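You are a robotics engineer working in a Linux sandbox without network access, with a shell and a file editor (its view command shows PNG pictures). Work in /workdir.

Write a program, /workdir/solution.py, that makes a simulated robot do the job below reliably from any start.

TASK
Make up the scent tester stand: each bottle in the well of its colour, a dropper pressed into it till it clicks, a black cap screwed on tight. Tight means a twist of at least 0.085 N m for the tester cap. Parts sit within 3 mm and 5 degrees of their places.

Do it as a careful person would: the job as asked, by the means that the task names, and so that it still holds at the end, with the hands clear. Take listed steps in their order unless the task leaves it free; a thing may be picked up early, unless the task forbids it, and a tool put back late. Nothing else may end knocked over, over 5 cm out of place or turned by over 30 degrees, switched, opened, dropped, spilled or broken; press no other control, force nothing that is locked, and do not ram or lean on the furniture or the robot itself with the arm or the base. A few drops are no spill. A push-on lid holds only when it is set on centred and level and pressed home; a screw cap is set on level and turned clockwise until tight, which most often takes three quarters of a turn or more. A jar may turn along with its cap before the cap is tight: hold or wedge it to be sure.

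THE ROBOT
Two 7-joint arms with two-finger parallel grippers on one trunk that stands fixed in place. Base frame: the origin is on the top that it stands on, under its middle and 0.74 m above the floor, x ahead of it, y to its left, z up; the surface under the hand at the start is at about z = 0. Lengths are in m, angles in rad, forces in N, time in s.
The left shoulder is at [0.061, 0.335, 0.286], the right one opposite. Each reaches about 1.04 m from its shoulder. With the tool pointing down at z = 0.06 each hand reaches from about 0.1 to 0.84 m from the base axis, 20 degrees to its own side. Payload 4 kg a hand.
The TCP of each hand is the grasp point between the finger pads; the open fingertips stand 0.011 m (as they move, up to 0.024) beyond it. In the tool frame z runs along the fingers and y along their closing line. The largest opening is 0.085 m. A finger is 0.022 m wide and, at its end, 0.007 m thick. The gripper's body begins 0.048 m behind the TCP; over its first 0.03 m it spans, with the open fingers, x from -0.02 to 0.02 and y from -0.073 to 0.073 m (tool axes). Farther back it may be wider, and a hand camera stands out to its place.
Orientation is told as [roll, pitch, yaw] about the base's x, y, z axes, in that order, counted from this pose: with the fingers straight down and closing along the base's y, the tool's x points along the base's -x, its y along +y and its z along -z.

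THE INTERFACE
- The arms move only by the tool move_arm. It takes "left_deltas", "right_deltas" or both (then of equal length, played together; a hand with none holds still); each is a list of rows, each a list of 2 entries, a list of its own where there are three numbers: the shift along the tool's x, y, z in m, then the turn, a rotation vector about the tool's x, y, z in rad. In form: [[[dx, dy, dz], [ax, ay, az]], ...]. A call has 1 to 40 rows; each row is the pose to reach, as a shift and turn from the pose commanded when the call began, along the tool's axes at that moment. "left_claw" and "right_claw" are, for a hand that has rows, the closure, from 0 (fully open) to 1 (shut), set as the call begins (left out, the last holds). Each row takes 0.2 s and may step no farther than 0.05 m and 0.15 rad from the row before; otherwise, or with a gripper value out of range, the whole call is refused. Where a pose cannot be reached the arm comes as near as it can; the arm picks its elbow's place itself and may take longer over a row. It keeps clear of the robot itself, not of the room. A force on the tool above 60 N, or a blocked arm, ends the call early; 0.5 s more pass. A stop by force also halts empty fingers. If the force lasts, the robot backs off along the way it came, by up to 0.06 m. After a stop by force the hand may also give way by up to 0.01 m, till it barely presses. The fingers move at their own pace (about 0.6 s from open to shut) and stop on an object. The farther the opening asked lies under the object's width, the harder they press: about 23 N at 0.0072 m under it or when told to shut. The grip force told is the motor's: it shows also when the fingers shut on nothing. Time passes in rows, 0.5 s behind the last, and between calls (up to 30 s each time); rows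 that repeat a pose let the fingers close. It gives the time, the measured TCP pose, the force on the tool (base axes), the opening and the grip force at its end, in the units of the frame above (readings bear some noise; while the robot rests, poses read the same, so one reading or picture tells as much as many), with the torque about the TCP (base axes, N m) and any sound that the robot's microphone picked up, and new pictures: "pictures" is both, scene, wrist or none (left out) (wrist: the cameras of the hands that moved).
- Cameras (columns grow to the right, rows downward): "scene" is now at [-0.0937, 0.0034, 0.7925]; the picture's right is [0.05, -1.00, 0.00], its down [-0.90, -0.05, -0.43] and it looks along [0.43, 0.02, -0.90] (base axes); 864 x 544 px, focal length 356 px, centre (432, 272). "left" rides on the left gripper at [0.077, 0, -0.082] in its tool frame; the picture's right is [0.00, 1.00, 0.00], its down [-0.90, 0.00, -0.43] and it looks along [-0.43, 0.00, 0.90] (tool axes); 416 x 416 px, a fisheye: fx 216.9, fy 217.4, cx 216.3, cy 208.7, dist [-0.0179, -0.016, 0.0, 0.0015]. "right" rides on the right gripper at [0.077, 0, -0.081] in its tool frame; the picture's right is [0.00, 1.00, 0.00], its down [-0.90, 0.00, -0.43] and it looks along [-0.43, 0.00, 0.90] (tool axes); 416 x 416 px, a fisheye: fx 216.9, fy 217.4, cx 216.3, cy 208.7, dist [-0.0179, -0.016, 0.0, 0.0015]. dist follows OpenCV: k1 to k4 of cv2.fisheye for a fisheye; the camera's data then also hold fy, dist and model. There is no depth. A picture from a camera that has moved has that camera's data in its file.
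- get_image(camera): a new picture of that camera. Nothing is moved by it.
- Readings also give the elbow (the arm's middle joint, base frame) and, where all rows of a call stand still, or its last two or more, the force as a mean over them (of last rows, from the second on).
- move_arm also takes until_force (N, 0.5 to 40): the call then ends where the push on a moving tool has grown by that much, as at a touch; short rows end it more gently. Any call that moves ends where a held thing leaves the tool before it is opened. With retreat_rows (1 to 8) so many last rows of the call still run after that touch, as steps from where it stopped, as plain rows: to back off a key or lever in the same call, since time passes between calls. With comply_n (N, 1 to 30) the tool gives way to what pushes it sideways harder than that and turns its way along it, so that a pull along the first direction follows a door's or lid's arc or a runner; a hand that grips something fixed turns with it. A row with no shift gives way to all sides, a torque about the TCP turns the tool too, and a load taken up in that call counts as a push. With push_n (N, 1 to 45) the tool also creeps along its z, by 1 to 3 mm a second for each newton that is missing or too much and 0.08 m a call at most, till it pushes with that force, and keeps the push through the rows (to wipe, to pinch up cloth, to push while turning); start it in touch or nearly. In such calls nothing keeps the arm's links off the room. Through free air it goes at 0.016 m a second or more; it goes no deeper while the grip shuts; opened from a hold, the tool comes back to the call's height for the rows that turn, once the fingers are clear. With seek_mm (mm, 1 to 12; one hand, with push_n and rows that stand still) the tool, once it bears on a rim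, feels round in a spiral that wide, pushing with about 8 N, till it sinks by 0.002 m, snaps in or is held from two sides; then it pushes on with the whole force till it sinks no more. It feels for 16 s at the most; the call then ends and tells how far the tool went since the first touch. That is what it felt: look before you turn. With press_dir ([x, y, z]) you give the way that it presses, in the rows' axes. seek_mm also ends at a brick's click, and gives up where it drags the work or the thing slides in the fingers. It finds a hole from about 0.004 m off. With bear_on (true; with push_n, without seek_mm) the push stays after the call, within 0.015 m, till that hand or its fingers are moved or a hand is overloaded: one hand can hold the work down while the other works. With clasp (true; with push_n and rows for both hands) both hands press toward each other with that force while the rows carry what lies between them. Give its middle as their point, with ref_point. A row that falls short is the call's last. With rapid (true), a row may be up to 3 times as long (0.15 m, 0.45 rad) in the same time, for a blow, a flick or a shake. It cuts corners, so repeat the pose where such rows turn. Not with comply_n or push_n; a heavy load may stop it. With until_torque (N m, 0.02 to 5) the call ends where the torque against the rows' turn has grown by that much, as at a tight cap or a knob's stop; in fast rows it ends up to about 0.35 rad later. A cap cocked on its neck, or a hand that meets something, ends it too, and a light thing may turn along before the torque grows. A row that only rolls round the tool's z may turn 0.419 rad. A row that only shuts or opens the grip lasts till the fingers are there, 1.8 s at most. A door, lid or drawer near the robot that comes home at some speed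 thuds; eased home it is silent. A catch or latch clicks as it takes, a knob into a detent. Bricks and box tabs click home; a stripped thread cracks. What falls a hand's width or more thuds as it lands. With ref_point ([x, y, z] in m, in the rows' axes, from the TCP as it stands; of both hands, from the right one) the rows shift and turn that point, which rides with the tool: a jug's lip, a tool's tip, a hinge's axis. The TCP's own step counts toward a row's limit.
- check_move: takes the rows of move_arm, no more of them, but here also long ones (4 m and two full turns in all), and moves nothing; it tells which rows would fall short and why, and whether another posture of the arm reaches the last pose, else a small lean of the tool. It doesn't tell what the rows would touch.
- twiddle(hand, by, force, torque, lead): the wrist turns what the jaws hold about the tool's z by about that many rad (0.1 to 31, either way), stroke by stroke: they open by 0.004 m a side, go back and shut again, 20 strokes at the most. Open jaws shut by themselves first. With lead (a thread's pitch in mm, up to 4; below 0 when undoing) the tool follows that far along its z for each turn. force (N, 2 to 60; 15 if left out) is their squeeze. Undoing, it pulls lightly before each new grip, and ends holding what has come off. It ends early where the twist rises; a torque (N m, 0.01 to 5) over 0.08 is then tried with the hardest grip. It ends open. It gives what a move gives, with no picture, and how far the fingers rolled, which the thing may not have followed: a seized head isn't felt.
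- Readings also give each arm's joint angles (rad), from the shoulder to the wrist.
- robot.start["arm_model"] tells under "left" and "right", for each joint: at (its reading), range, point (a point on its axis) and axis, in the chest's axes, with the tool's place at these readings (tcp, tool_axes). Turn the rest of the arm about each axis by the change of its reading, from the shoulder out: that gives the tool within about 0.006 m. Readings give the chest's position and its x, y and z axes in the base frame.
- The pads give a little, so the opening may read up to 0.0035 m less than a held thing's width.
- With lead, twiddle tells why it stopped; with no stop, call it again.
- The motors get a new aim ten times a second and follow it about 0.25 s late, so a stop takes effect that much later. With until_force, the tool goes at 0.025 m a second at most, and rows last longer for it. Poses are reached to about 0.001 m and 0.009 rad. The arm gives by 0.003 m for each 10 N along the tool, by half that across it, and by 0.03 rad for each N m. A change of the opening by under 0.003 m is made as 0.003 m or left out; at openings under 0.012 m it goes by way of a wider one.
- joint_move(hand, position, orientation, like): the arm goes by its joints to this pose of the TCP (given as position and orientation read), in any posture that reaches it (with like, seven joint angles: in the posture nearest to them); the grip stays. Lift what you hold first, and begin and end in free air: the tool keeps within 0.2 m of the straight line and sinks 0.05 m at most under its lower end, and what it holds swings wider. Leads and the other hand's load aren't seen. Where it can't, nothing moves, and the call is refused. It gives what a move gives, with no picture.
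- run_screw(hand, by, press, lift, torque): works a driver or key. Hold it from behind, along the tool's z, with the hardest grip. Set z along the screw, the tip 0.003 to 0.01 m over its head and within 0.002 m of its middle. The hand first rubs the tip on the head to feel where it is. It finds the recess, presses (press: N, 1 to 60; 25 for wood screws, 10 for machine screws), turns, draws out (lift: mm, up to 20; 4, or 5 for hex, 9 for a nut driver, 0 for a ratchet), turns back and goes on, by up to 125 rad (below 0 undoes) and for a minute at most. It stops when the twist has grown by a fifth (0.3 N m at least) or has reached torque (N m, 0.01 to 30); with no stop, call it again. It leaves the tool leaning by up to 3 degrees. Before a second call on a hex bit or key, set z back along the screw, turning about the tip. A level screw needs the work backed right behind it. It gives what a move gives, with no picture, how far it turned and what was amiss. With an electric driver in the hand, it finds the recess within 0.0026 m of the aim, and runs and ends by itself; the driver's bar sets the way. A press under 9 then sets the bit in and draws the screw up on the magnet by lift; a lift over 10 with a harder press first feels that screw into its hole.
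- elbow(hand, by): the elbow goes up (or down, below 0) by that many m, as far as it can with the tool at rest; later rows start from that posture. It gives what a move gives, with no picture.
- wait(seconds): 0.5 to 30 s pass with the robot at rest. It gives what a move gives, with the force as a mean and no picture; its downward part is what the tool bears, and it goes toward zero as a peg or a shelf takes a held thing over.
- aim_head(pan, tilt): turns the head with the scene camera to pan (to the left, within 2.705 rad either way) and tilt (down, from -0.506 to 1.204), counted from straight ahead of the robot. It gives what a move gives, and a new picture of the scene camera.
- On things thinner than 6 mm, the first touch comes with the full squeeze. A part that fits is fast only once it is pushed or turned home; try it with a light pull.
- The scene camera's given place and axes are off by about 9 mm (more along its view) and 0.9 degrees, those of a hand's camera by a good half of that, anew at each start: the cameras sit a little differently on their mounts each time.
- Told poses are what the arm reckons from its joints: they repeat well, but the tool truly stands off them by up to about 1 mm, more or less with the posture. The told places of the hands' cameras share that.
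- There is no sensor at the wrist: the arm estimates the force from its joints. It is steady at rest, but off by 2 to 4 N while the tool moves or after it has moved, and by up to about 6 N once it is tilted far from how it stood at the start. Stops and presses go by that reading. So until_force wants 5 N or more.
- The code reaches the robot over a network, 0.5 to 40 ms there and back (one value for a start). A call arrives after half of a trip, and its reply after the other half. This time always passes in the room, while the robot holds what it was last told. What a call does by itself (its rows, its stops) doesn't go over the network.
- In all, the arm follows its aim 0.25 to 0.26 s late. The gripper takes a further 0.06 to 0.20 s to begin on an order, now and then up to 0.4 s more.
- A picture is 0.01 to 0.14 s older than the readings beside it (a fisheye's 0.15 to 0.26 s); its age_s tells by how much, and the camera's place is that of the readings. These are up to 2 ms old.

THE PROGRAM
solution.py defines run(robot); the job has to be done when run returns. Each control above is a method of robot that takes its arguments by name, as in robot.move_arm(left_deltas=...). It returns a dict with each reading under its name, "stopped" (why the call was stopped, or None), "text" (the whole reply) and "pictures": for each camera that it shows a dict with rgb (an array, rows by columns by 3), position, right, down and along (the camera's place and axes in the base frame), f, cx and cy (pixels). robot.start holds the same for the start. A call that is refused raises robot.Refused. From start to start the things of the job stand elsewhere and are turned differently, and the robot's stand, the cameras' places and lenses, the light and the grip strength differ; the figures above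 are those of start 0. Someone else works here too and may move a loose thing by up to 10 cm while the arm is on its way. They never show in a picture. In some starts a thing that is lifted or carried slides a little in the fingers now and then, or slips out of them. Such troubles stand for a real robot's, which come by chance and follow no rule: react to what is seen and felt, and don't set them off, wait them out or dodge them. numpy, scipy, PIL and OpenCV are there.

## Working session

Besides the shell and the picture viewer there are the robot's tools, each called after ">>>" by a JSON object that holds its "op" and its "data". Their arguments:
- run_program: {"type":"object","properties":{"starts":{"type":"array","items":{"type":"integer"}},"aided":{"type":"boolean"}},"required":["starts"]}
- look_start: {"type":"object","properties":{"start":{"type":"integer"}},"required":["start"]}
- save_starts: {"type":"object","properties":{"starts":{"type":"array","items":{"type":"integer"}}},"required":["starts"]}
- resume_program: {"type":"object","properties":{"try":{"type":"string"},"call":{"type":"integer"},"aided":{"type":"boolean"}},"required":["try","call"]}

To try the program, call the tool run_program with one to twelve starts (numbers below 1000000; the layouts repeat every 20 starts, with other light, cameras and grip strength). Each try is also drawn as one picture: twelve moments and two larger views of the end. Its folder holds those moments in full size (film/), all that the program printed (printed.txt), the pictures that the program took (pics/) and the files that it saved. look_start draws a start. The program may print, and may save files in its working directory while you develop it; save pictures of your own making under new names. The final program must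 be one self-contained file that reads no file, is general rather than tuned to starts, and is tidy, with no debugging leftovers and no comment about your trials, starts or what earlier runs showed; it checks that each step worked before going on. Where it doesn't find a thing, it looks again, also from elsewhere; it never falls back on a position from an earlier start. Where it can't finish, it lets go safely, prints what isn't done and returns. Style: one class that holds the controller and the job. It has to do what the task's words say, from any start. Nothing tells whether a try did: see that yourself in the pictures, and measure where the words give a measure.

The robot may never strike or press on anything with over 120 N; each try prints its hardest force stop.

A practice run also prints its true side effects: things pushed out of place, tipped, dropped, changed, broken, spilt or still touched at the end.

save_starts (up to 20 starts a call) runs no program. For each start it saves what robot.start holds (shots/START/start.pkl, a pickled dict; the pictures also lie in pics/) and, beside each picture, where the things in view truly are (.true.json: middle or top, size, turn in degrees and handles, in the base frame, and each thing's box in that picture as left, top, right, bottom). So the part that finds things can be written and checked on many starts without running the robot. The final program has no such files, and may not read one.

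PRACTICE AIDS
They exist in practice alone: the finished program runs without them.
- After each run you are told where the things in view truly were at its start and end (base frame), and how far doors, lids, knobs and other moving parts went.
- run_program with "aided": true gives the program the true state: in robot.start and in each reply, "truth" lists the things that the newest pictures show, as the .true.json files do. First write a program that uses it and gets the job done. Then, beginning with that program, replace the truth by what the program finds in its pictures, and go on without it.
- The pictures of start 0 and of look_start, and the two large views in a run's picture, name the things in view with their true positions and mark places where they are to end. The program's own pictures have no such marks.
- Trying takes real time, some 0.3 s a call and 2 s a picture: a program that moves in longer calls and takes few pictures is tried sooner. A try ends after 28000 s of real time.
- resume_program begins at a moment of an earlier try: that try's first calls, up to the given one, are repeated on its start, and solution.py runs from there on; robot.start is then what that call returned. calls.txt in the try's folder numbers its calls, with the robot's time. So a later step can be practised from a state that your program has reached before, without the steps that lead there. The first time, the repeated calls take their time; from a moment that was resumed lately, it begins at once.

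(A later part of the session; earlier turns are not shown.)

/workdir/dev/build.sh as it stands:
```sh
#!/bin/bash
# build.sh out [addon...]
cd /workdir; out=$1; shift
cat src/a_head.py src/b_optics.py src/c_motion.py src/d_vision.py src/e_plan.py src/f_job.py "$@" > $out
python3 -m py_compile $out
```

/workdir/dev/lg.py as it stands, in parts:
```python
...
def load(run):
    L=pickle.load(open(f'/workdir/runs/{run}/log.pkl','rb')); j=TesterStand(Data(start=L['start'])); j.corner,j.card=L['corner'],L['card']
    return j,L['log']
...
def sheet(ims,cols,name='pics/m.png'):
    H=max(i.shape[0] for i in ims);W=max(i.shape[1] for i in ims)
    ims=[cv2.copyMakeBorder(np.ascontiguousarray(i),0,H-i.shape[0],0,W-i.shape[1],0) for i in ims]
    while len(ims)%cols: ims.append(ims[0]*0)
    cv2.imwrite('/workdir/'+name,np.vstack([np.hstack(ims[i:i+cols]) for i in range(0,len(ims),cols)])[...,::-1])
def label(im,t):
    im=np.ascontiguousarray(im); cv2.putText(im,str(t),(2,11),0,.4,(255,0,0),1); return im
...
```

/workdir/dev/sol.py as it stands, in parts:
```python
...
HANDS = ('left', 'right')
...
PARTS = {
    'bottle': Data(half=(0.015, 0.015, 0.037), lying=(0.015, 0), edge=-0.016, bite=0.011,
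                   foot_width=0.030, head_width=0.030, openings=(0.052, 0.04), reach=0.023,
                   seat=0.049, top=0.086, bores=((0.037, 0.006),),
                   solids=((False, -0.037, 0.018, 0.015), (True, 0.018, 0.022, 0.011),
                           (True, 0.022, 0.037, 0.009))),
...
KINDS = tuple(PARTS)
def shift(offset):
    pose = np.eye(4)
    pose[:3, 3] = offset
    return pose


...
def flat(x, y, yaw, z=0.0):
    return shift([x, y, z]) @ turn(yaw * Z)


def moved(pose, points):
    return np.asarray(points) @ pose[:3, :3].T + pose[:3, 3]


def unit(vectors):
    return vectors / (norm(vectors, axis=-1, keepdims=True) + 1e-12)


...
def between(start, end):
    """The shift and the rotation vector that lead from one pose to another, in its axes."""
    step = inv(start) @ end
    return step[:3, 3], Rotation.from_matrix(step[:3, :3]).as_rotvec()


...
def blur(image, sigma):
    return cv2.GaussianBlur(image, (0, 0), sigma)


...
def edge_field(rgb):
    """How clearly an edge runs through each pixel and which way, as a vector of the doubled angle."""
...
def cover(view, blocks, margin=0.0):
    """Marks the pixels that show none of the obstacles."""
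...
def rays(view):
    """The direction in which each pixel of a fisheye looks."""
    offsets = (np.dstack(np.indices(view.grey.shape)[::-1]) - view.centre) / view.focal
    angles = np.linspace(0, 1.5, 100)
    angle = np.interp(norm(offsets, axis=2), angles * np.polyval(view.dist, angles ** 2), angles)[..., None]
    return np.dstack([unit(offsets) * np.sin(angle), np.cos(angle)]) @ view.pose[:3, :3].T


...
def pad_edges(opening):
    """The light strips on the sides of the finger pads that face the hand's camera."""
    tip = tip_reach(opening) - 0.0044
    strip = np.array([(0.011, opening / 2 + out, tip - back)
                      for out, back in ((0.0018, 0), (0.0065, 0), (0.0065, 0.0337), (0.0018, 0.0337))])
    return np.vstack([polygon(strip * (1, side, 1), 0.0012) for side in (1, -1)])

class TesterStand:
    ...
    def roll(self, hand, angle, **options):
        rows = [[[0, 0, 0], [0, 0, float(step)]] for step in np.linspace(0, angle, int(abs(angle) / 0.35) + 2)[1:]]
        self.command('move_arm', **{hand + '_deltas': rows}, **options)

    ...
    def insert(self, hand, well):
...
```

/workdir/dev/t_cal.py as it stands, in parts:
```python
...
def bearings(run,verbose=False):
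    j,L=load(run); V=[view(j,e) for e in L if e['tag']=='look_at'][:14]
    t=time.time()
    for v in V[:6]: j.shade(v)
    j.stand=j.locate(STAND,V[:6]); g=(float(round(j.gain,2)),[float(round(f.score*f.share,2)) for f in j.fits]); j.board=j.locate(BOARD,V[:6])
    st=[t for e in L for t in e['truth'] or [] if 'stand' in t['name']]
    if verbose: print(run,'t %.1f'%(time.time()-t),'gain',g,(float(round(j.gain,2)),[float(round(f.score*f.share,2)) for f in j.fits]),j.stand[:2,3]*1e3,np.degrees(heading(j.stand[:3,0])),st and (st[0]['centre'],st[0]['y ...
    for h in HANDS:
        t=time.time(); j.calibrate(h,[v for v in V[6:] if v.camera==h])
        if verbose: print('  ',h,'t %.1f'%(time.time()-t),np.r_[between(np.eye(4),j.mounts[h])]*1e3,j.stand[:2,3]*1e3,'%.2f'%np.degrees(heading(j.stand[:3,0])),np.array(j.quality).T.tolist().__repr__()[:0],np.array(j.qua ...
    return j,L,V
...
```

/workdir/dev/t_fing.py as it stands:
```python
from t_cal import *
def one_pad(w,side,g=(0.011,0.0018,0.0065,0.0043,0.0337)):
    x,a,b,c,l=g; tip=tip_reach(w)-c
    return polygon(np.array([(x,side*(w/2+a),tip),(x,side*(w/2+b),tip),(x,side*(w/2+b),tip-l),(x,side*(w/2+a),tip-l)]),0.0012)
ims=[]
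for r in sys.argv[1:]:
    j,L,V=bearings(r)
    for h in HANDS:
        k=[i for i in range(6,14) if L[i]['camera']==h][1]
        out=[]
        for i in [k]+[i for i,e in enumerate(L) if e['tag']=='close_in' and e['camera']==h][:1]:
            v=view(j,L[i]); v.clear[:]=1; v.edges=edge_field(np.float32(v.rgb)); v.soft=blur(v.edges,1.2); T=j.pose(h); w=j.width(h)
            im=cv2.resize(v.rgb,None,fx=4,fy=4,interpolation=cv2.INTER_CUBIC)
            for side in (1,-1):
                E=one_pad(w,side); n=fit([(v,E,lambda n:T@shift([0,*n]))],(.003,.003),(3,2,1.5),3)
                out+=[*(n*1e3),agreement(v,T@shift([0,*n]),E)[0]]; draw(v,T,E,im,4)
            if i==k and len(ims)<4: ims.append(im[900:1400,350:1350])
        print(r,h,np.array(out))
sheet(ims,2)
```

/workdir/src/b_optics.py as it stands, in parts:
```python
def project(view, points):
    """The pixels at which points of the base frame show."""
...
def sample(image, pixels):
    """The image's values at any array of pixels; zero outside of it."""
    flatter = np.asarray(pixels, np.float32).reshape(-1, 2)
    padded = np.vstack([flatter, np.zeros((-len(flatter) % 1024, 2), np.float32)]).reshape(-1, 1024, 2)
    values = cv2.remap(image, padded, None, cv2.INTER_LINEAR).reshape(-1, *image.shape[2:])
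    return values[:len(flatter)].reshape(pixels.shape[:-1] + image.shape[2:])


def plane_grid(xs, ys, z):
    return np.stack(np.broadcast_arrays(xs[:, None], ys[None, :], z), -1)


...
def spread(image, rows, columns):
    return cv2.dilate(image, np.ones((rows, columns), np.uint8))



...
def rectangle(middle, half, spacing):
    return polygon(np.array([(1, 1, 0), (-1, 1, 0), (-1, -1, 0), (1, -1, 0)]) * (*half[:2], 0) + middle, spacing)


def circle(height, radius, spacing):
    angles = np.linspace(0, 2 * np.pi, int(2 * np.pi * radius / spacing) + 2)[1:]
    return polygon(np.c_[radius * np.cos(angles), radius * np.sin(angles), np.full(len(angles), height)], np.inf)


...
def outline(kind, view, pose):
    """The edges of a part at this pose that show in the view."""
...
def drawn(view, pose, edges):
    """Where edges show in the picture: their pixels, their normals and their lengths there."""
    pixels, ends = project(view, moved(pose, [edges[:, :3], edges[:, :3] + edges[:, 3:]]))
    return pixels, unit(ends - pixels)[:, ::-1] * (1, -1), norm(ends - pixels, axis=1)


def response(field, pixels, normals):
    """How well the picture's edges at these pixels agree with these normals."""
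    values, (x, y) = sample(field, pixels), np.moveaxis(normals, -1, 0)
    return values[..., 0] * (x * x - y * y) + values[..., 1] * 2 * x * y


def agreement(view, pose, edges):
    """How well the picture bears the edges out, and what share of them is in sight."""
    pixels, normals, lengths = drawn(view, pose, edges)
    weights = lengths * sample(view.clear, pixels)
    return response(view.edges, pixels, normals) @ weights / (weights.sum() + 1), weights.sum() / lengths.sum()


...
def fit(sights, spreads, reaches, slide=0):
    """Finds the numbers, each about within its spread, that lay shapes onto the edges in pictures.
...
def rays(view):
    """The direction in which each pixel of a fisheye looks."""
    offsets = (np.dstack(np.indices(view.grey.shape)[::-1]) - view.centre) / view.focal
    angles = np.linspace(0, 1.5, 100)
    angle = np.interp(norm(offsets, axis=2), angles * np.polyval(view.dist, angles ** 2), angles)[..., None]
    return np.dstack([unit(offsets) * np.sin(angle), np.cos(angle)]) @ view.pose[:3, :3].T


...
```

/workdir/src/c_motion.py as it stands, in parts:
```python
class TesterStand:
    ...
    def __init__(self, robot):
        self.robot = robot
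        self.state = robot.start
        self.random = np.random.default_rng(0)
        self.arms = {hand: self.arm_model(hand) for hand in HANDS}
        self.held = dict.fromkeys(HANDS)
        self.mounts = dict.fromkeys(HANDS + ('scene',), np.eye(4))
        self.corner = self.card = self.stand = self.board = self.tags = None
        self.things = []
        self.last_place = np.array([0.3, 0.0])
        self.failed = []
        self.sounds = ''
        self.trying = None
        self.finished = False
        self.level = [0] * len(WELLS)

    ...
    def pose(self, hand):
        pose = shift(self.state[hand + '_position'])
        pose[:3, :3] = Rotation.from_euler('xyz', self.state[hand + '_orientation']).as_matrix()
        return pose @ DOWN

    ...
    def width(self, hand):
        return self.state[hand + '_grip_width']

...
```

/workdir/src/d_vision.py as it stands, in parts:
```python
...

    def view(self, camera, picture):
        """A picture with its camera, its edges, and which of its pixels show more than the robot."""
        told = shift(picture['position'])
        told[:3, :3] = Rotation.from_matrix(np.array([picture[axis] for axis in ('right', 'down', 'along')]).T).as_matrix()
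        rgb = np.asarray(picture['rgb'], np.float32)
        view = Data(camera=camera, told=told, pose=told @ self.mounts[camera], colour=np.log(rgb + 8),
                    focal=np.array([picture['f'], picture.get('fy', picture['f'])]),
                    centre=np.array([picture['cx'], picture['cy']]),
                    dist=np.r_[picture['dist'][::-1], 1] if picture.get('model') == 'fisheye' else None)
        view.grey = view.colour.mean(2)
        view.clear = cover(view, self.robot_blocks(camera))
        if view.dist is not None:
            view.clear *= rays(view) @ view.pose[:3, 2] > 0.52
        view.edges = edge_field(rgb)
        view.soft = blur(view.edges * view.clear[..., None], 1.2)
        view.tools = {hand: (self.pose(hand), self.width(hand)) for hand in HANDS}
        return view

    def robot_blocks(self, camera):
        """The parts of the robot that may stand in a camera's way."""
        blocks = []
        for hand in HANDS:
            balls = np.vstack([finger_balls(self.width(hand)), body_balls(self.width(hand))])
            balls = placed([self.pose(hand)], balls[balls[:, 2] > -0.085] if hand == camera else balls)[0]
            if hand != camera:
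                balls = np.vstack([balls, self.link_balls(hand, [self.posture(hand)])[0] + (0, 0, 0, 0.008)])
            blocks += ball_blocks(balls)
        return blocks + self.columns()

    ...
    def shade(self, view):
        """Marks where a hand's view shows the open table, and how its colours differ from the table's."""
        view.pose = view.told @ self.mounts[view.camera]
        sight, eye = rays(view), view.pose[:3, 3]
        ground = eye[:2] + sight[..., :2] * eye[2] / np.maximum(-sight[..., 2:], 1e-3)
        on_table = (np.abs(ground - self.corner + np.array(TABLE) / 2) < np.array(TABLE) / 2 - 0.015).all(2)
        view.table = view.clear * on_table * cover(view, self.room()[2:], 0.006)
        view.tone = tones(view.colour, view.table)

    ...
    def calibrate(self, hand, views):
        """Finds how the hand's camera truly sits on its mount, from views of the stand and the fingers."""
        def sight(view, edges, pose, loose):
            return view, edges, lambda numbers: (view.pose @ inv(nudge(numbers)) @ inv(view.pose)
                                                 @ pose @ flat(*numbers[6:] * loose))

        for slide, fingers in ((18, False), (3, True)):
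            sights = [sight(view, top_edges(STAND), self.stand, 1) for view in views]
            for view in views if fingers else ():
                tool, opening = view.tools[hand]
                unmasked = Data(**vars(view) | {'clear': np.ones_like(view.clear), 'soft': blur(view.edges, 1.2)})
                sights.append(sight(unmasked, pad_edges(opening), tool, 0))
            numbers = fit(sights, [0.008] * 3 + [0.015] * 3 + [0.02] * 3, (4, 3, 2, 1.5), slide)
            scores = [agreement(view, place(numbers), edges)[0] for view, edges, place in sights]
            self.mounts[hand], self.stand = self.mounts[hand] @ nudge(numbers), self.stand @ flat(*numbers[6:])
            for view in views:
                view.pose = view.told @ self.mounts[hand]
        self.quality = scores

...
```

```bash
cd /workdir && python3 - <<'E'
p='/workdir/src/d_vision.py'; s=open(p).read()
a=s.index("    def view(self"); b=s.index("    def robot_blocks")
s=s[:a]+'''    def view(self, camera, picture):
        """A picture with its camera, its edges, and which of its pixels show more than the robot."""
        told = shift(picture['position'])
        told[:3, :3] = Rotation.from_matrix(np.array([picture[axis] for axis in ('right', 'down', 'along')]).T).as_matrix()
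        rgb = np.asarray(picture['rgb'], np.float32)
        view = Data(camera=camera, pose=told, colour=np.log(rgb + 8), edges=edge_field(rgb), dist=None,
                    focal=np.array([picture['f'], picture.get('fy', picture['f'])]),
                    centre=np.array([picture['cx'], picture['cy']]))
        view.grey, view.clear = view.colour.mean(2), 1
        if camera in HANDS:
            view.tool, view.opening = self.pose(camera), self.width(camera)
            view.pose = view.tool @ self.mounts.setdefault(camera, inv(view.tool) @ told)
            view.dist = np.r_[picture['dist'][::-1], 1]
            view.clear = rays(view) @ view.pose[:3, 2] > 0.52
        view.clear = view.clear * cover(view, self.robot_blocks(camera))
        view.soft = blur(view.edges * view.clear[..., None], 1.2)
        return view

'''+s[b:]
s=s.replace("view.told @ self.mounts","view.tool @ self.mounts").replace("                tool, opening = view.tools[hand]\n","").replace("pad_edges(opening), tool, 0","pad_edges(view.opening), view.tool, 0")
open(p,'w').write(s)
p='/workdir/src/c_motion.py'; s=open(p).read()
s=s.replace("dict.fromkeys(HANDS + ('scene',), np.eye(4))","{}")
open(p,'w').write(s)
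p='/workdir/dev/t_cal.py'; s=open(p).read()
s=s.replace("np.r_[between(np.eye(4),j.mounts[h])]*1e3","np.r_[between(m0,j.mounts[h])]*1e3").replace("t=time.time(); j.calibrate","m0=j.mounts[h]; t=time.time(); j.calibrate")
open(p,'w').write(s)
E
dev/build.sh dev/sol.py && cd dev && python3 t_cal.py 011_start{0,1,15,19} && python3 t_fing.py 011_start{0,1,15,19}
```

```text
011_start0 t 0.9 gain (0.25, [0.77, 0.35, 0.66, 0.35]) (0.25, [0.34, 0.34, 0.45, 0.45]) [204.5  145.48] 72.54035665351749 ([0.199, 0.154, 0.015], 72.0) board [385.93 -72.5 ] -179.405472326787
   left t 0.1 [ 4.03 -0.55 -4.42 -2.8  -4.97 -1.64] [199.36 153.78] 71.71  [0.91 1.01 0.91 0.98 1.19 1.2  1.23 1.12]
   right t 0.1 [ 2.87 -6.67 -1.34  5.01  1.73 11.33] [198.62 153.73] 71.84  [1.02 1.07 1.   1.12 1.22 1.24 1.24 1.23]
011_start1 t 0.9 gain (0.23, [0.36, 0.74, 0.6, 0.73]) (0.25, [0.42, 0.42, 0.43, 0.43]) [300.32  24.78] -63.614165793998474 ([0.305, 0.031, 0.015], -64.0) board [ 371.42 -262.47] -0.46203599103502846
   left t 0.1 [ 1.3   3.97  4.28 -6.17  5.78  1.63] [305.15  30.73] -63.61  [0.83 0.9  0.78 0.84 1.   1.02 1.03 0.96]
   right t 0.1 [-4.    4.47  3.44 -6.11 -4.34 -7.09] [305.13  31.3 ] -63.53  [0.9  0.93 0.89 1.03 1.13 1.11 1.02 1.16]
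011_start15 t 0.9 gain (0.24, [0.2, 0.63, 0.26, 0.59]) (0.26, [0.41, 0.41, 0.26, 0.26]) [264.27 232.54] -176.83554377843103 ([0.261, 0.231, 0.015], -178.0) board [ 382.9  -167.89] 179.33060763632562
   left t 0.1 [-5.67 -0.14  1.58 -2.53 -1.85 -2.69] [260.97 231.28] -177.48  [1.07 1.11 0.99 1.04 1.27 1.2  1.22 1.19]
   right t 0.1 [-0.41  2.42  4.27  2.33  2.94  6.08] [261.95 231.21] -177.60  [0.94 0.97 0.88 0.96 1.03 1.05 1.1  1.03]
011_start19 t 0.9 gain (0.21, [0.92, 0.47, 0.73, 0.33]) (0.26, [0.41, 0.41, 0.64, 0.64]) [255.56 -48.27] 175.50850218902127 ([0.258, -0.045, 0.015], 176.0) board [ 294.91 -168.75] 179.81572775797818
   left t 0.1 [ 0.13  1.12  4.11 -1.03  1.29 -1.68] [257.68 -44.79] 175.77  [0.91 1.02 0.95 1.01 1.14 1.17 1.21 1.08]
   right t 0.1 [  3.96   2.1  -10.19  -0.06  -5.08   4.1 ] [258.07 -44.88] 175.64  [1.03 1.01 0.97 1.04 1.29 1.21 1.11 1.26]
011_start0 left [-0.04 -0.11  1.27  0.01  0.    1.11 -0.15 -0.27  1.18  0.11 -0.15  1.2 ]
011_start0 right [ 0.   -0.39  1.23  0.01 -0.13  1.24  0.03 -0.65  1.2  -0.08 -0.45  1.31]
011_start1 left [-0.03 -0.11  1.02  0.07  0.01  1.   -0.05 -0.37  0.96  0.   -0.4   1.01]
011_start1 right [-0.1   0.08  1.04  0.   -0.01  1.16  0.04 -0.32  1.13 -0.17 -0.41  1.12]
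011_start15 left [-0.04 -0.18  1.14  0.04 -0.1   1.25 -0.19 -0.29  1.25  0.13 -0.28  1.26]
011_start15 right [-0.09  0.05  1.06  0.04 -0.08  1.07  0.13 -0.31  1.15 -0.21 -0.35  1.14]
011_start19 left [-0.01 -0.21  1.12  0.08  0.01  1.22 -0.1  -0.33  1.11  0.16 -0.22  1.17]
011_start19 right [-0.05 -0.23  1.31  0.05  0.15  1.12  0.06 -0.6   1.34  0.05 -0.2   1.33]
```

```bash
cd /workdir && cat >> src/b_optics.py <<'E'


def peaks(image, least, size):
    """The pixels at which an image has its highest local maxima, highest first."""
    rows, columns = np.nonzero((image >= spread(image, size, size)) & (image > least))
    return np.c_[columns, rows][np.argsort(-image[rows, columns])]


def search(view, kind, upright, anchor, pixel, radius):
    """Finds the pose on the table at which a part, with its anchor point near a pixel, fits best."""
    rest, tried = upright_pose if upright else lying_pose, []
    turns = (np.pi / 2 if kind == 'bottle' else 0.1) if upright else np.pi if kind == 'cap' else 2 * np.pi
    eye, sight = view.pose[:3, 3], sample(view.rays, np.array(pixel, float))
    shifts = plane_grid(*[np.arange(-radius, radius + 1, 1.5)] * 2, 0)[..., :2].reshape(-1, 1, 2)
    for yaw in np.arange(0, turns - 0.01, np.pi / 20):
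        pose = rest(kind, 0, 0, yaw)
        point = moved(pose, anchor * Z)
        onto = lambda ray: shift(eye + ray * (point[2] - eye[2]) / min(ray[2], -0.1) - point) @ pose
        pixels, normals, lengths = drawn(view, onto(sight), outline(kind, view, onto(sight)))
        scores = response(view.soft, pixels + shifts, normals) @ lengths / lengths.sum()
        tried.append((scores.max(), onto(sample(view.rays, pixel + shifts[scores.argmax(), 0]))))
    scores = np.array([score for score, _ in tried])
    scores[(scores < np.roll(scores, 1)) | (scores < np.roll(scores, -1))] = -1
    found = [settle(view, kind, tried[index][1]) for index in np.argsort(-scores)[:3] if scores[index] > -1]
    return max(found, key=lambda sighting: sighting.score)


def settle(view, kind, pose):
    """Fits a part on the table to a view, starting from a pose that is nearly right."""
    def place(numbers):
        return shift(pose[:3, 3]) @ flat(*numbers) @ shift(-pose[:3, 3]) @ pose

    pose = place(fit([(view, kind, place)], (0.003, 0.003, 0.15), (2.5, 1.5, 1)))
    score, share = agreement(view, pose, outline(kind, view, pose))
    return Data(kind=kind, pose=pose, score=score, share=share, distance=norm(pose[:3, 3] - view.pose[:3, 3]))


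def silhouette(view, kind, pose):
    """Marks the pixels that a part at this pose covers."""
    mask = np.zeros(view.grey.shape, np.float32)
    for is_round, low, high, half in PARTS[kind].solids:
        ends = [circle(z, half, half / 3) if is_round else rectangle(z * Z, (half, half), half / 3) for z in (low, high)]
        cv2.fillConvexPoly(mask, cv2.convexHull(np.int32(project(view, moved(pose, np.vstack(ends)[:, :3])).round())), 1)
    return mask
E
python3 - <<'E'
p='/workdir/src/b_optics.py'; s=open(p).read()
s=s.replace("    return np.dstack([unit(offsets) * np.sin(angle), np.cos(angle)]) @ view.pose[:3, :3].T","    return np.float32(np.dstack([unit(offsets) * np.sin(angle), np.cos(angle)]) @ view.pose[:3, :3].T)")
open(p,'w').write(s)
p='/workdir/src/d_vision.py'; s=open(p).read()
s=s.replace('''        sight, eye = rays(view), view.pose[:3, 3]
        ground = eye[:2] + sight[..., :2] * eye[2] / np.maximum(-sight[..., 2:], 1e-3)
''','''        view.rays, eye = rays(view), view.pose[:3, 3]
        ground = eye[:2] + view.rays[..., :2] * eye[2] / np.maximum(-view.rays[..., 2:], 1e-3)
''')
open(p,'w').write(s)
E
dev/build.sh dev/sol.py && cd dev && cat > t_true.py <<'E'
"""fit each true thing in each view, starting at its true centre; store scores"""
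from t_cal import *
NAMES = ['jasmine', 'orange', 'apple', 'peony', 'sandalwood']
def kind_of(n): return 'cap' if 'cap' in n else 'dropper' if 'insert' in n else 'bottle' if n.split()[0] in NAMES else None
def calibrated(r):
    j,L,V=bearings(r); return j,L
if __name__=='__main__':
    r=sys.argv[1]; j,L=calibrated(r); R=[]
    for i,e in enumerate(L):
        if e['tag'] not in('look_at','close_in'): continue
        v=view(j,e); j.shade(v)
        for t in e['truth']:
            k=kind_of(t['name']); c=np.array(t['centre'])
            if not k or c[2]>0.04: continue
            u=project(v,c); d=norm(c-v.pose[:3,3])
            if sample(cv2.erode(v.table,np.ones((9,9))),u)<1 or d>0.42: continue
            t0=time.time(); s=search(v,k,c[2]>0.03,0,u,6)
            R.append(dict(run=r,i=i,kind=k,name=t['name'],c=c,yaw=t['yaw'],d=d,score=s.score,share=s.share,err=(s.pose[:3,3]-c)[:2]*1e3,pose=s.pose,dt=time.time()-t0))
    pickle.dump(R,open(f'/tmp/true_{r}.pkl','wb'))
E
export OMP_NUM_THREADS=1; time (for s in 0 1 15 19; do echo 011_start$s; done | xargs -P2 -n1 python3 t_true.py)
cat > t_true2.py <<'E'
from t_cal import *
R=sum([pickle.load(open(f,'rb')) for f in sorted(glob.glob('/tmp/true_*.pkl'))],[])
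for k in KINDS:
    for lo,hi in((0,.18),(.18,.25),(.25,.3),(.3,.35),(.35,.42)):
        S=[r for r in R if r['kind']==k and lo<r['d']<=hi and r['share']>.8]
        if S: print(k,lo,hi,len(S),'score',np.percentile([r['score'] for r in S],[0,5,25,50,90]),'err',np.percentile([norm(r['err']) for r in S],[50,75,90,97,100]),'dt %.3f'%np.mean([r['dt'] for r in S]))
E
python3 t_true2.py
```

```text
bottle 0 0.18 21 score [0.33 0.36 0.37 0.41 0.52] err [1.76 2.42 2.82 3.02 3.28] dt 0.015
bottle 0.18 0.25 42 score [0.37 0.37 0.4  0.45 0.54] err [1.08 1.57 1.96 2.93 3.31] dt 0.013
bottle 0.25 0.3 41 score [0.36 0.42 0.48 0.51 0.59] err [0.93 1.63 2.18 2.65 3.59] dt 0.013
bottle 0.3 0.35 59 score [0.39 0.43 0.49 0.51 0.6 ] err [1.1  1.58 2.49 3.15 4.74] dt 0.012
bottle 0.35 0.42 38 score [0.46 0.46 0.54 0.61 0.72] err [0.85 1.36 1.73 2.73 4.69] dt 0.012
dropper 0 0.18 92 score [0.22 0.28 0.38 0.46 0.61] err [1.32 1.93 4.73 5.45 8.03] dt 0.037
dropper 0.18 0.25 60 score [0.21 0.25 0.31 0.37 0.56] err [ 4.68  6.92  8.92  9.63 11.16] dt 0.036
dropper 0.25 0.3 90 score [0.2  0.27 0.32 0.37 0.48] err [ 5.11  7.55  9.   10.86 13.03] dt 0.037
dropper 0.3 0.35 56 score [0.29 0.3  0.34 0.39 0.54] err [ 7.4   9.5  11.14 12.06 17.96] dt 0.036
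dropper 0.35 0.42 80 score [0.29 0.33 0.39 0.43 0.57] err [ 7.6   9.9  12.57 13.88 22.79] dt 0.036
cap 0 0.18 33 score [0.61 0.64 0.91 1.04 1.22] err [1.22 1.47 1.77 2.18 2.44] dt 0.016
cap 0.18 0.25 47 score [0.65 0.77 1.06 1.15 1.33] err [1.   1.62 2.51 3.3  4.09] dt 0.016
cap 0.25 0.3 87 score [0.57 0.92 1.1  1.18 1.32] err [1.05 1.47 2.07 3.49 5.52] dt 0.016
cap 0.3 0.35 101 score [0.77 1.   1.15 1.27 1.38] err [0.99 1.43 1.84 2.43 3.23] dt 0.016
cap 0.35 0.42 83 score [0.9  1.02 1.2  1.28 1.45] err [1.06 1.7  2.38 3.47 5.71] dt 0.015
real	0m29.474s
user	0m57.518s
sys	0m0.827s
```

```bash
cd /workdir/dev && cat > t_show.py <<'E'
from t_true import *
R=sum([pickle.load(open(f,'rb')) for f in sorted(glob.glob('/tmp/true_*.pkl'))],[])
k,lo,hi,N=sys.argv[1],float(sys.argv[2]),float(sys.argv[3]),int(sys.argv[4])
S=[r for r in R if r['kind']==k and lo<r['d']<=hi and r['share']>.8]
if len(sys.argv)>5: S=sorted(sorted(S,key=lambda r:-norm(r['err']))[:N],key=lambda r:r['run'])
else: S=[S[i] for i in np.linspace(0,len(S)-1,N).astype(int)]
ims=[];cur=None
def crop(v,kind,pose,c,text,size=260):
    u=project(v,c); Rr=int(217*PARTS[kind].half[2]*1.6/norm(c-v.pose[:3,3]))+4; s=size/(2*Rr)
    M=np.array([[s,0,size/2-s*u[0]],[0,s,size/2-s*u[1]]]); im=cv2.warpAffine(v.rgb,M,(size,size),flags=cv2.INTER_CUBIC)
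    lo,hi=np.percentile(im,[1,99.5]); im=np.uint8(np.clip((im-lo)/(hi-lo)*255,0,255))
    if pose is not None:
        for p in drawn(v,pose,outline(kind,v,pose))[0]: cv2.circle(im,tuple(np.int32(np.round(M@[*p,1]))),1,(255,0,0),-1)
    return label(im,text)
for r in S:
    if cur!=r['run']: cur=r['run']; j,L=calibrated(cur)
    v=view(j,L[r['i']]); ims.append(crop(v,k,r['pose'],r['c'],f"{cur[9:]}:{r['i']} s{r['score']:.2f} e{r['err'].round(1)}"))
sheet(ims,6)
E
python3 t_show.py dropper 0 0.18 12; cp ../pics/m.png ../pics/m1.png; python3 t_show.py bottle 0 0.25 12;  cp ../pics/m.png ../pics/m2.png; python3 t_show.py dropper 0.2 0.3 12; python3 -c "
import cv2,numpy as np
cv2.imwrite('/workdir/pics/m.png',np.vstack([cv2.imread('/workdir/pics/'+n) for n in('m1.png','m2.png','m.png')]))"
```

```text
(no output)
```

View /workdir/pics/m.png

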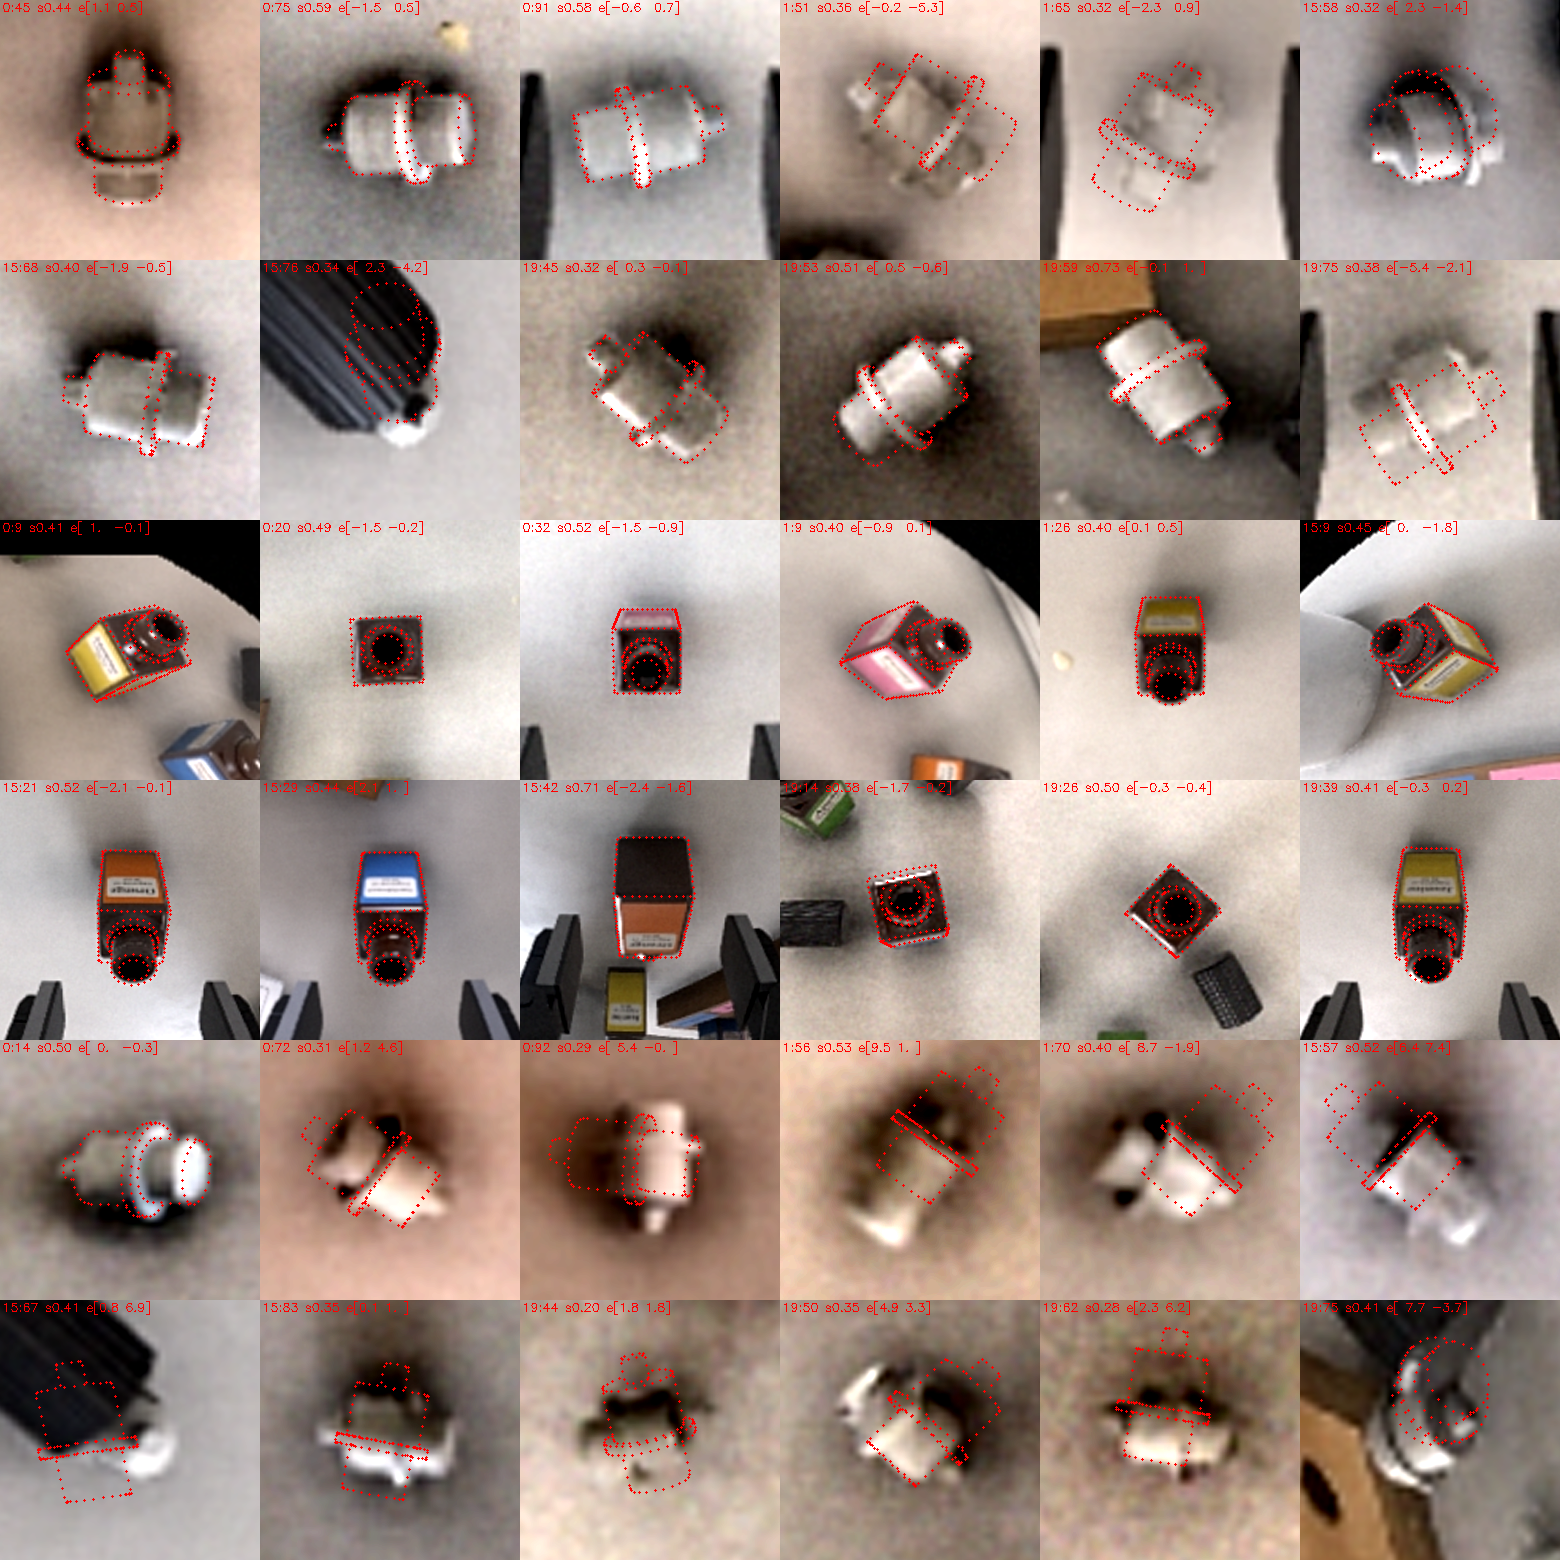

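```bash
cd /workdir/dev && cat > /tmp/a.py <<'E'
import sys; sys.path.insert(0,'/workdir/dev')
from t_true import *
for run in ('011_start0','011_start15','011_start19','011_start1'):
    R=pickle.load(open(f'/tmp/true_{run}.pkl','rb')); j,L=calibrated(run)
    for h in HANDS:
      for k in ('cap','bottle'):
        A=[]
        for r in R:
            e=L[r['i']]
            if r['kind']==k and e['camera']==h and r['d']<.33 and r['share']>.95:
                j.state=e['state']; T=j.pose(h); eye=(T@j.mounts[h])[:3,3]; rad=(r['c']-eye)[:2]; er=np.r_[r['err'],0]
                A.append([*r['err'],*(T[:3,:3].T@er)[:2],r['err']@unit(rad),norm(rad)/(eye[2]-r['c'][2])])
        A=np.array(A)
        if len(A)>3: print(run,h,k,len(A),'base',A[:,:2].mean(0),A[:,:2].std(0),'tool',A[:,2:4].mean(0),A[:,2:4].std(0),'radial fit',np.polyfit(A[:,5],A[:,4],1))
E
python3 /tmp/a.py
```

```text
011_start0 left cap 26 base [0.21 0.19] [0.52 1.05] tool [-0.28 -0.26] [0.61 0.96] radial fit [0.68 0.36]
011_start0 left bottle 13 base [ 0.34 -0.27] [0.88 0.58] tool [0.01 0.09] [0.85 0.74] radial fit [ 1.46 -0.12]
011_start0 right cap 26 base [-1.53  0.48] [0.98 0.99] tool [-0.45  1.37] [1.05 1.12] radial fit [ 1.47 -0.13]
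011_start0 right bottle 27 base [-0.76 -0.08] [0.96 0.87] tool [-0.54  0.04] [0.77 1.16] radial fit [ 0.34 -0.08]
011_start15 left cap 38 base [-0.45  0.04] [1.09 0.75] tool [-0.47  0.03] [1.   0.84] radial fit [-0.58  0.84]
011_start15 left bottle 22 base [-0.78 -0.24] [0.98 1.13] tool [-0.73 -0.16] [1.07 0.95] radial fit [ 1.11 -0.25]
011_start15 right cap 15 base [ 0.63 -0.13] [0.49 0.77] tool [-0.31  0.29] [0.54 0.88] radial fit [ 0.86 -0.11]
011_start15 right bottle 14 base [0.95 0.23] [1.15 0.87] tool [-0.8   0.12] [1.26 0.86] radial fit [ 2.66 -0.67]
011_start19 left cap 11 base [-0.45  0.4 ] [0.63 0.66] tool [-0.02 -0.08] [0.44 1.  ] radial fit [ 1.57 -0.49]
011_start19 left bottle 15 base [-0.04  0.82] [0.48 0.95] tool [-0.11 -0.16] [0.81 1.05] radial fit [ 1.41 -0.03]
011_start19 right cap 39 base [-0.17  0.29] [0.77 0.58] tool [ 0.1  -0.17] [0.52 0.86] radial fit [0.19 0.18]
011_start19 right bottle 23 base [0.34 0.3 ] [0.94 1.19] tool [-0.14 -0.11] [1.01 1.21] radial fit [ 1.64 -0.03]
011_start1 left cap 28 base [-0.34 -0.23] [0.98 0.94] tool [-0.62 -0.03] [0.94 0.81] radial fit [0.6  0.34]
011_start1 left bottle 12 base [-0.19 -0.39] [0.74 0.93] tool [-0.17  0.08] [1.   0.72] radial fit [ 2.12 -1.17]
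011_start1 right cap 23 base [0.07 0.51] [0.62 1.04] tool [-0.09 -0.21] [0.73 1.06] radial fit [ 0.98 -0.49]
011_start1 right bottle 13 base [-0.36  0.28] [0.62 0.6 ] tool [ 0.11 -0.12] [0.81 0.53] radial fit [ 2.01 -1.35]
```

```bash
cd /workdir/dev && cat > /tmp/a.py <<'E'
import sys; sys.path.insert(0,'/workdir/dev')
from t_true import *
ims=[]
for run,idx,k in (('011_start15',[21,29],'bottle'),('011_start0',[15,9],'bottle'),('011_start0',[93,103],'cap')):
    R=pickle.load(open(f'/tmp/true_{run}.pkl','rb')); j,L=calibrated(run)
    for i in idx:
        r=min([r for r in R if r['i']==i and r['kind']==k],key=lambda r:r['d']); v=view(j,L[i]); u=project(v,r['c']); s=6; size=600
        M=np.array([[s,0,size/2-s*u[0]],[0,s,size/2-s*u[1]]]); im=cv2.warpAffine(v.rgb,M,(size,size),flags=cv2.INTER_CUBIC); im=np.uint8(255*(im/255)**.6)
        for p in drawn(v,r['pose'],outline(k,v,r['pose']))[0]: cv2.circle(im,tuple(np.int32(np.round(M@[*p,1]))),1,(0,255,255),-1)
        ims.append(label(im,f"{i} {r['err'].round(1)}"))
sheet(ims,3)
E
python3 /tmp/a.py
```

```text
(no output)
```

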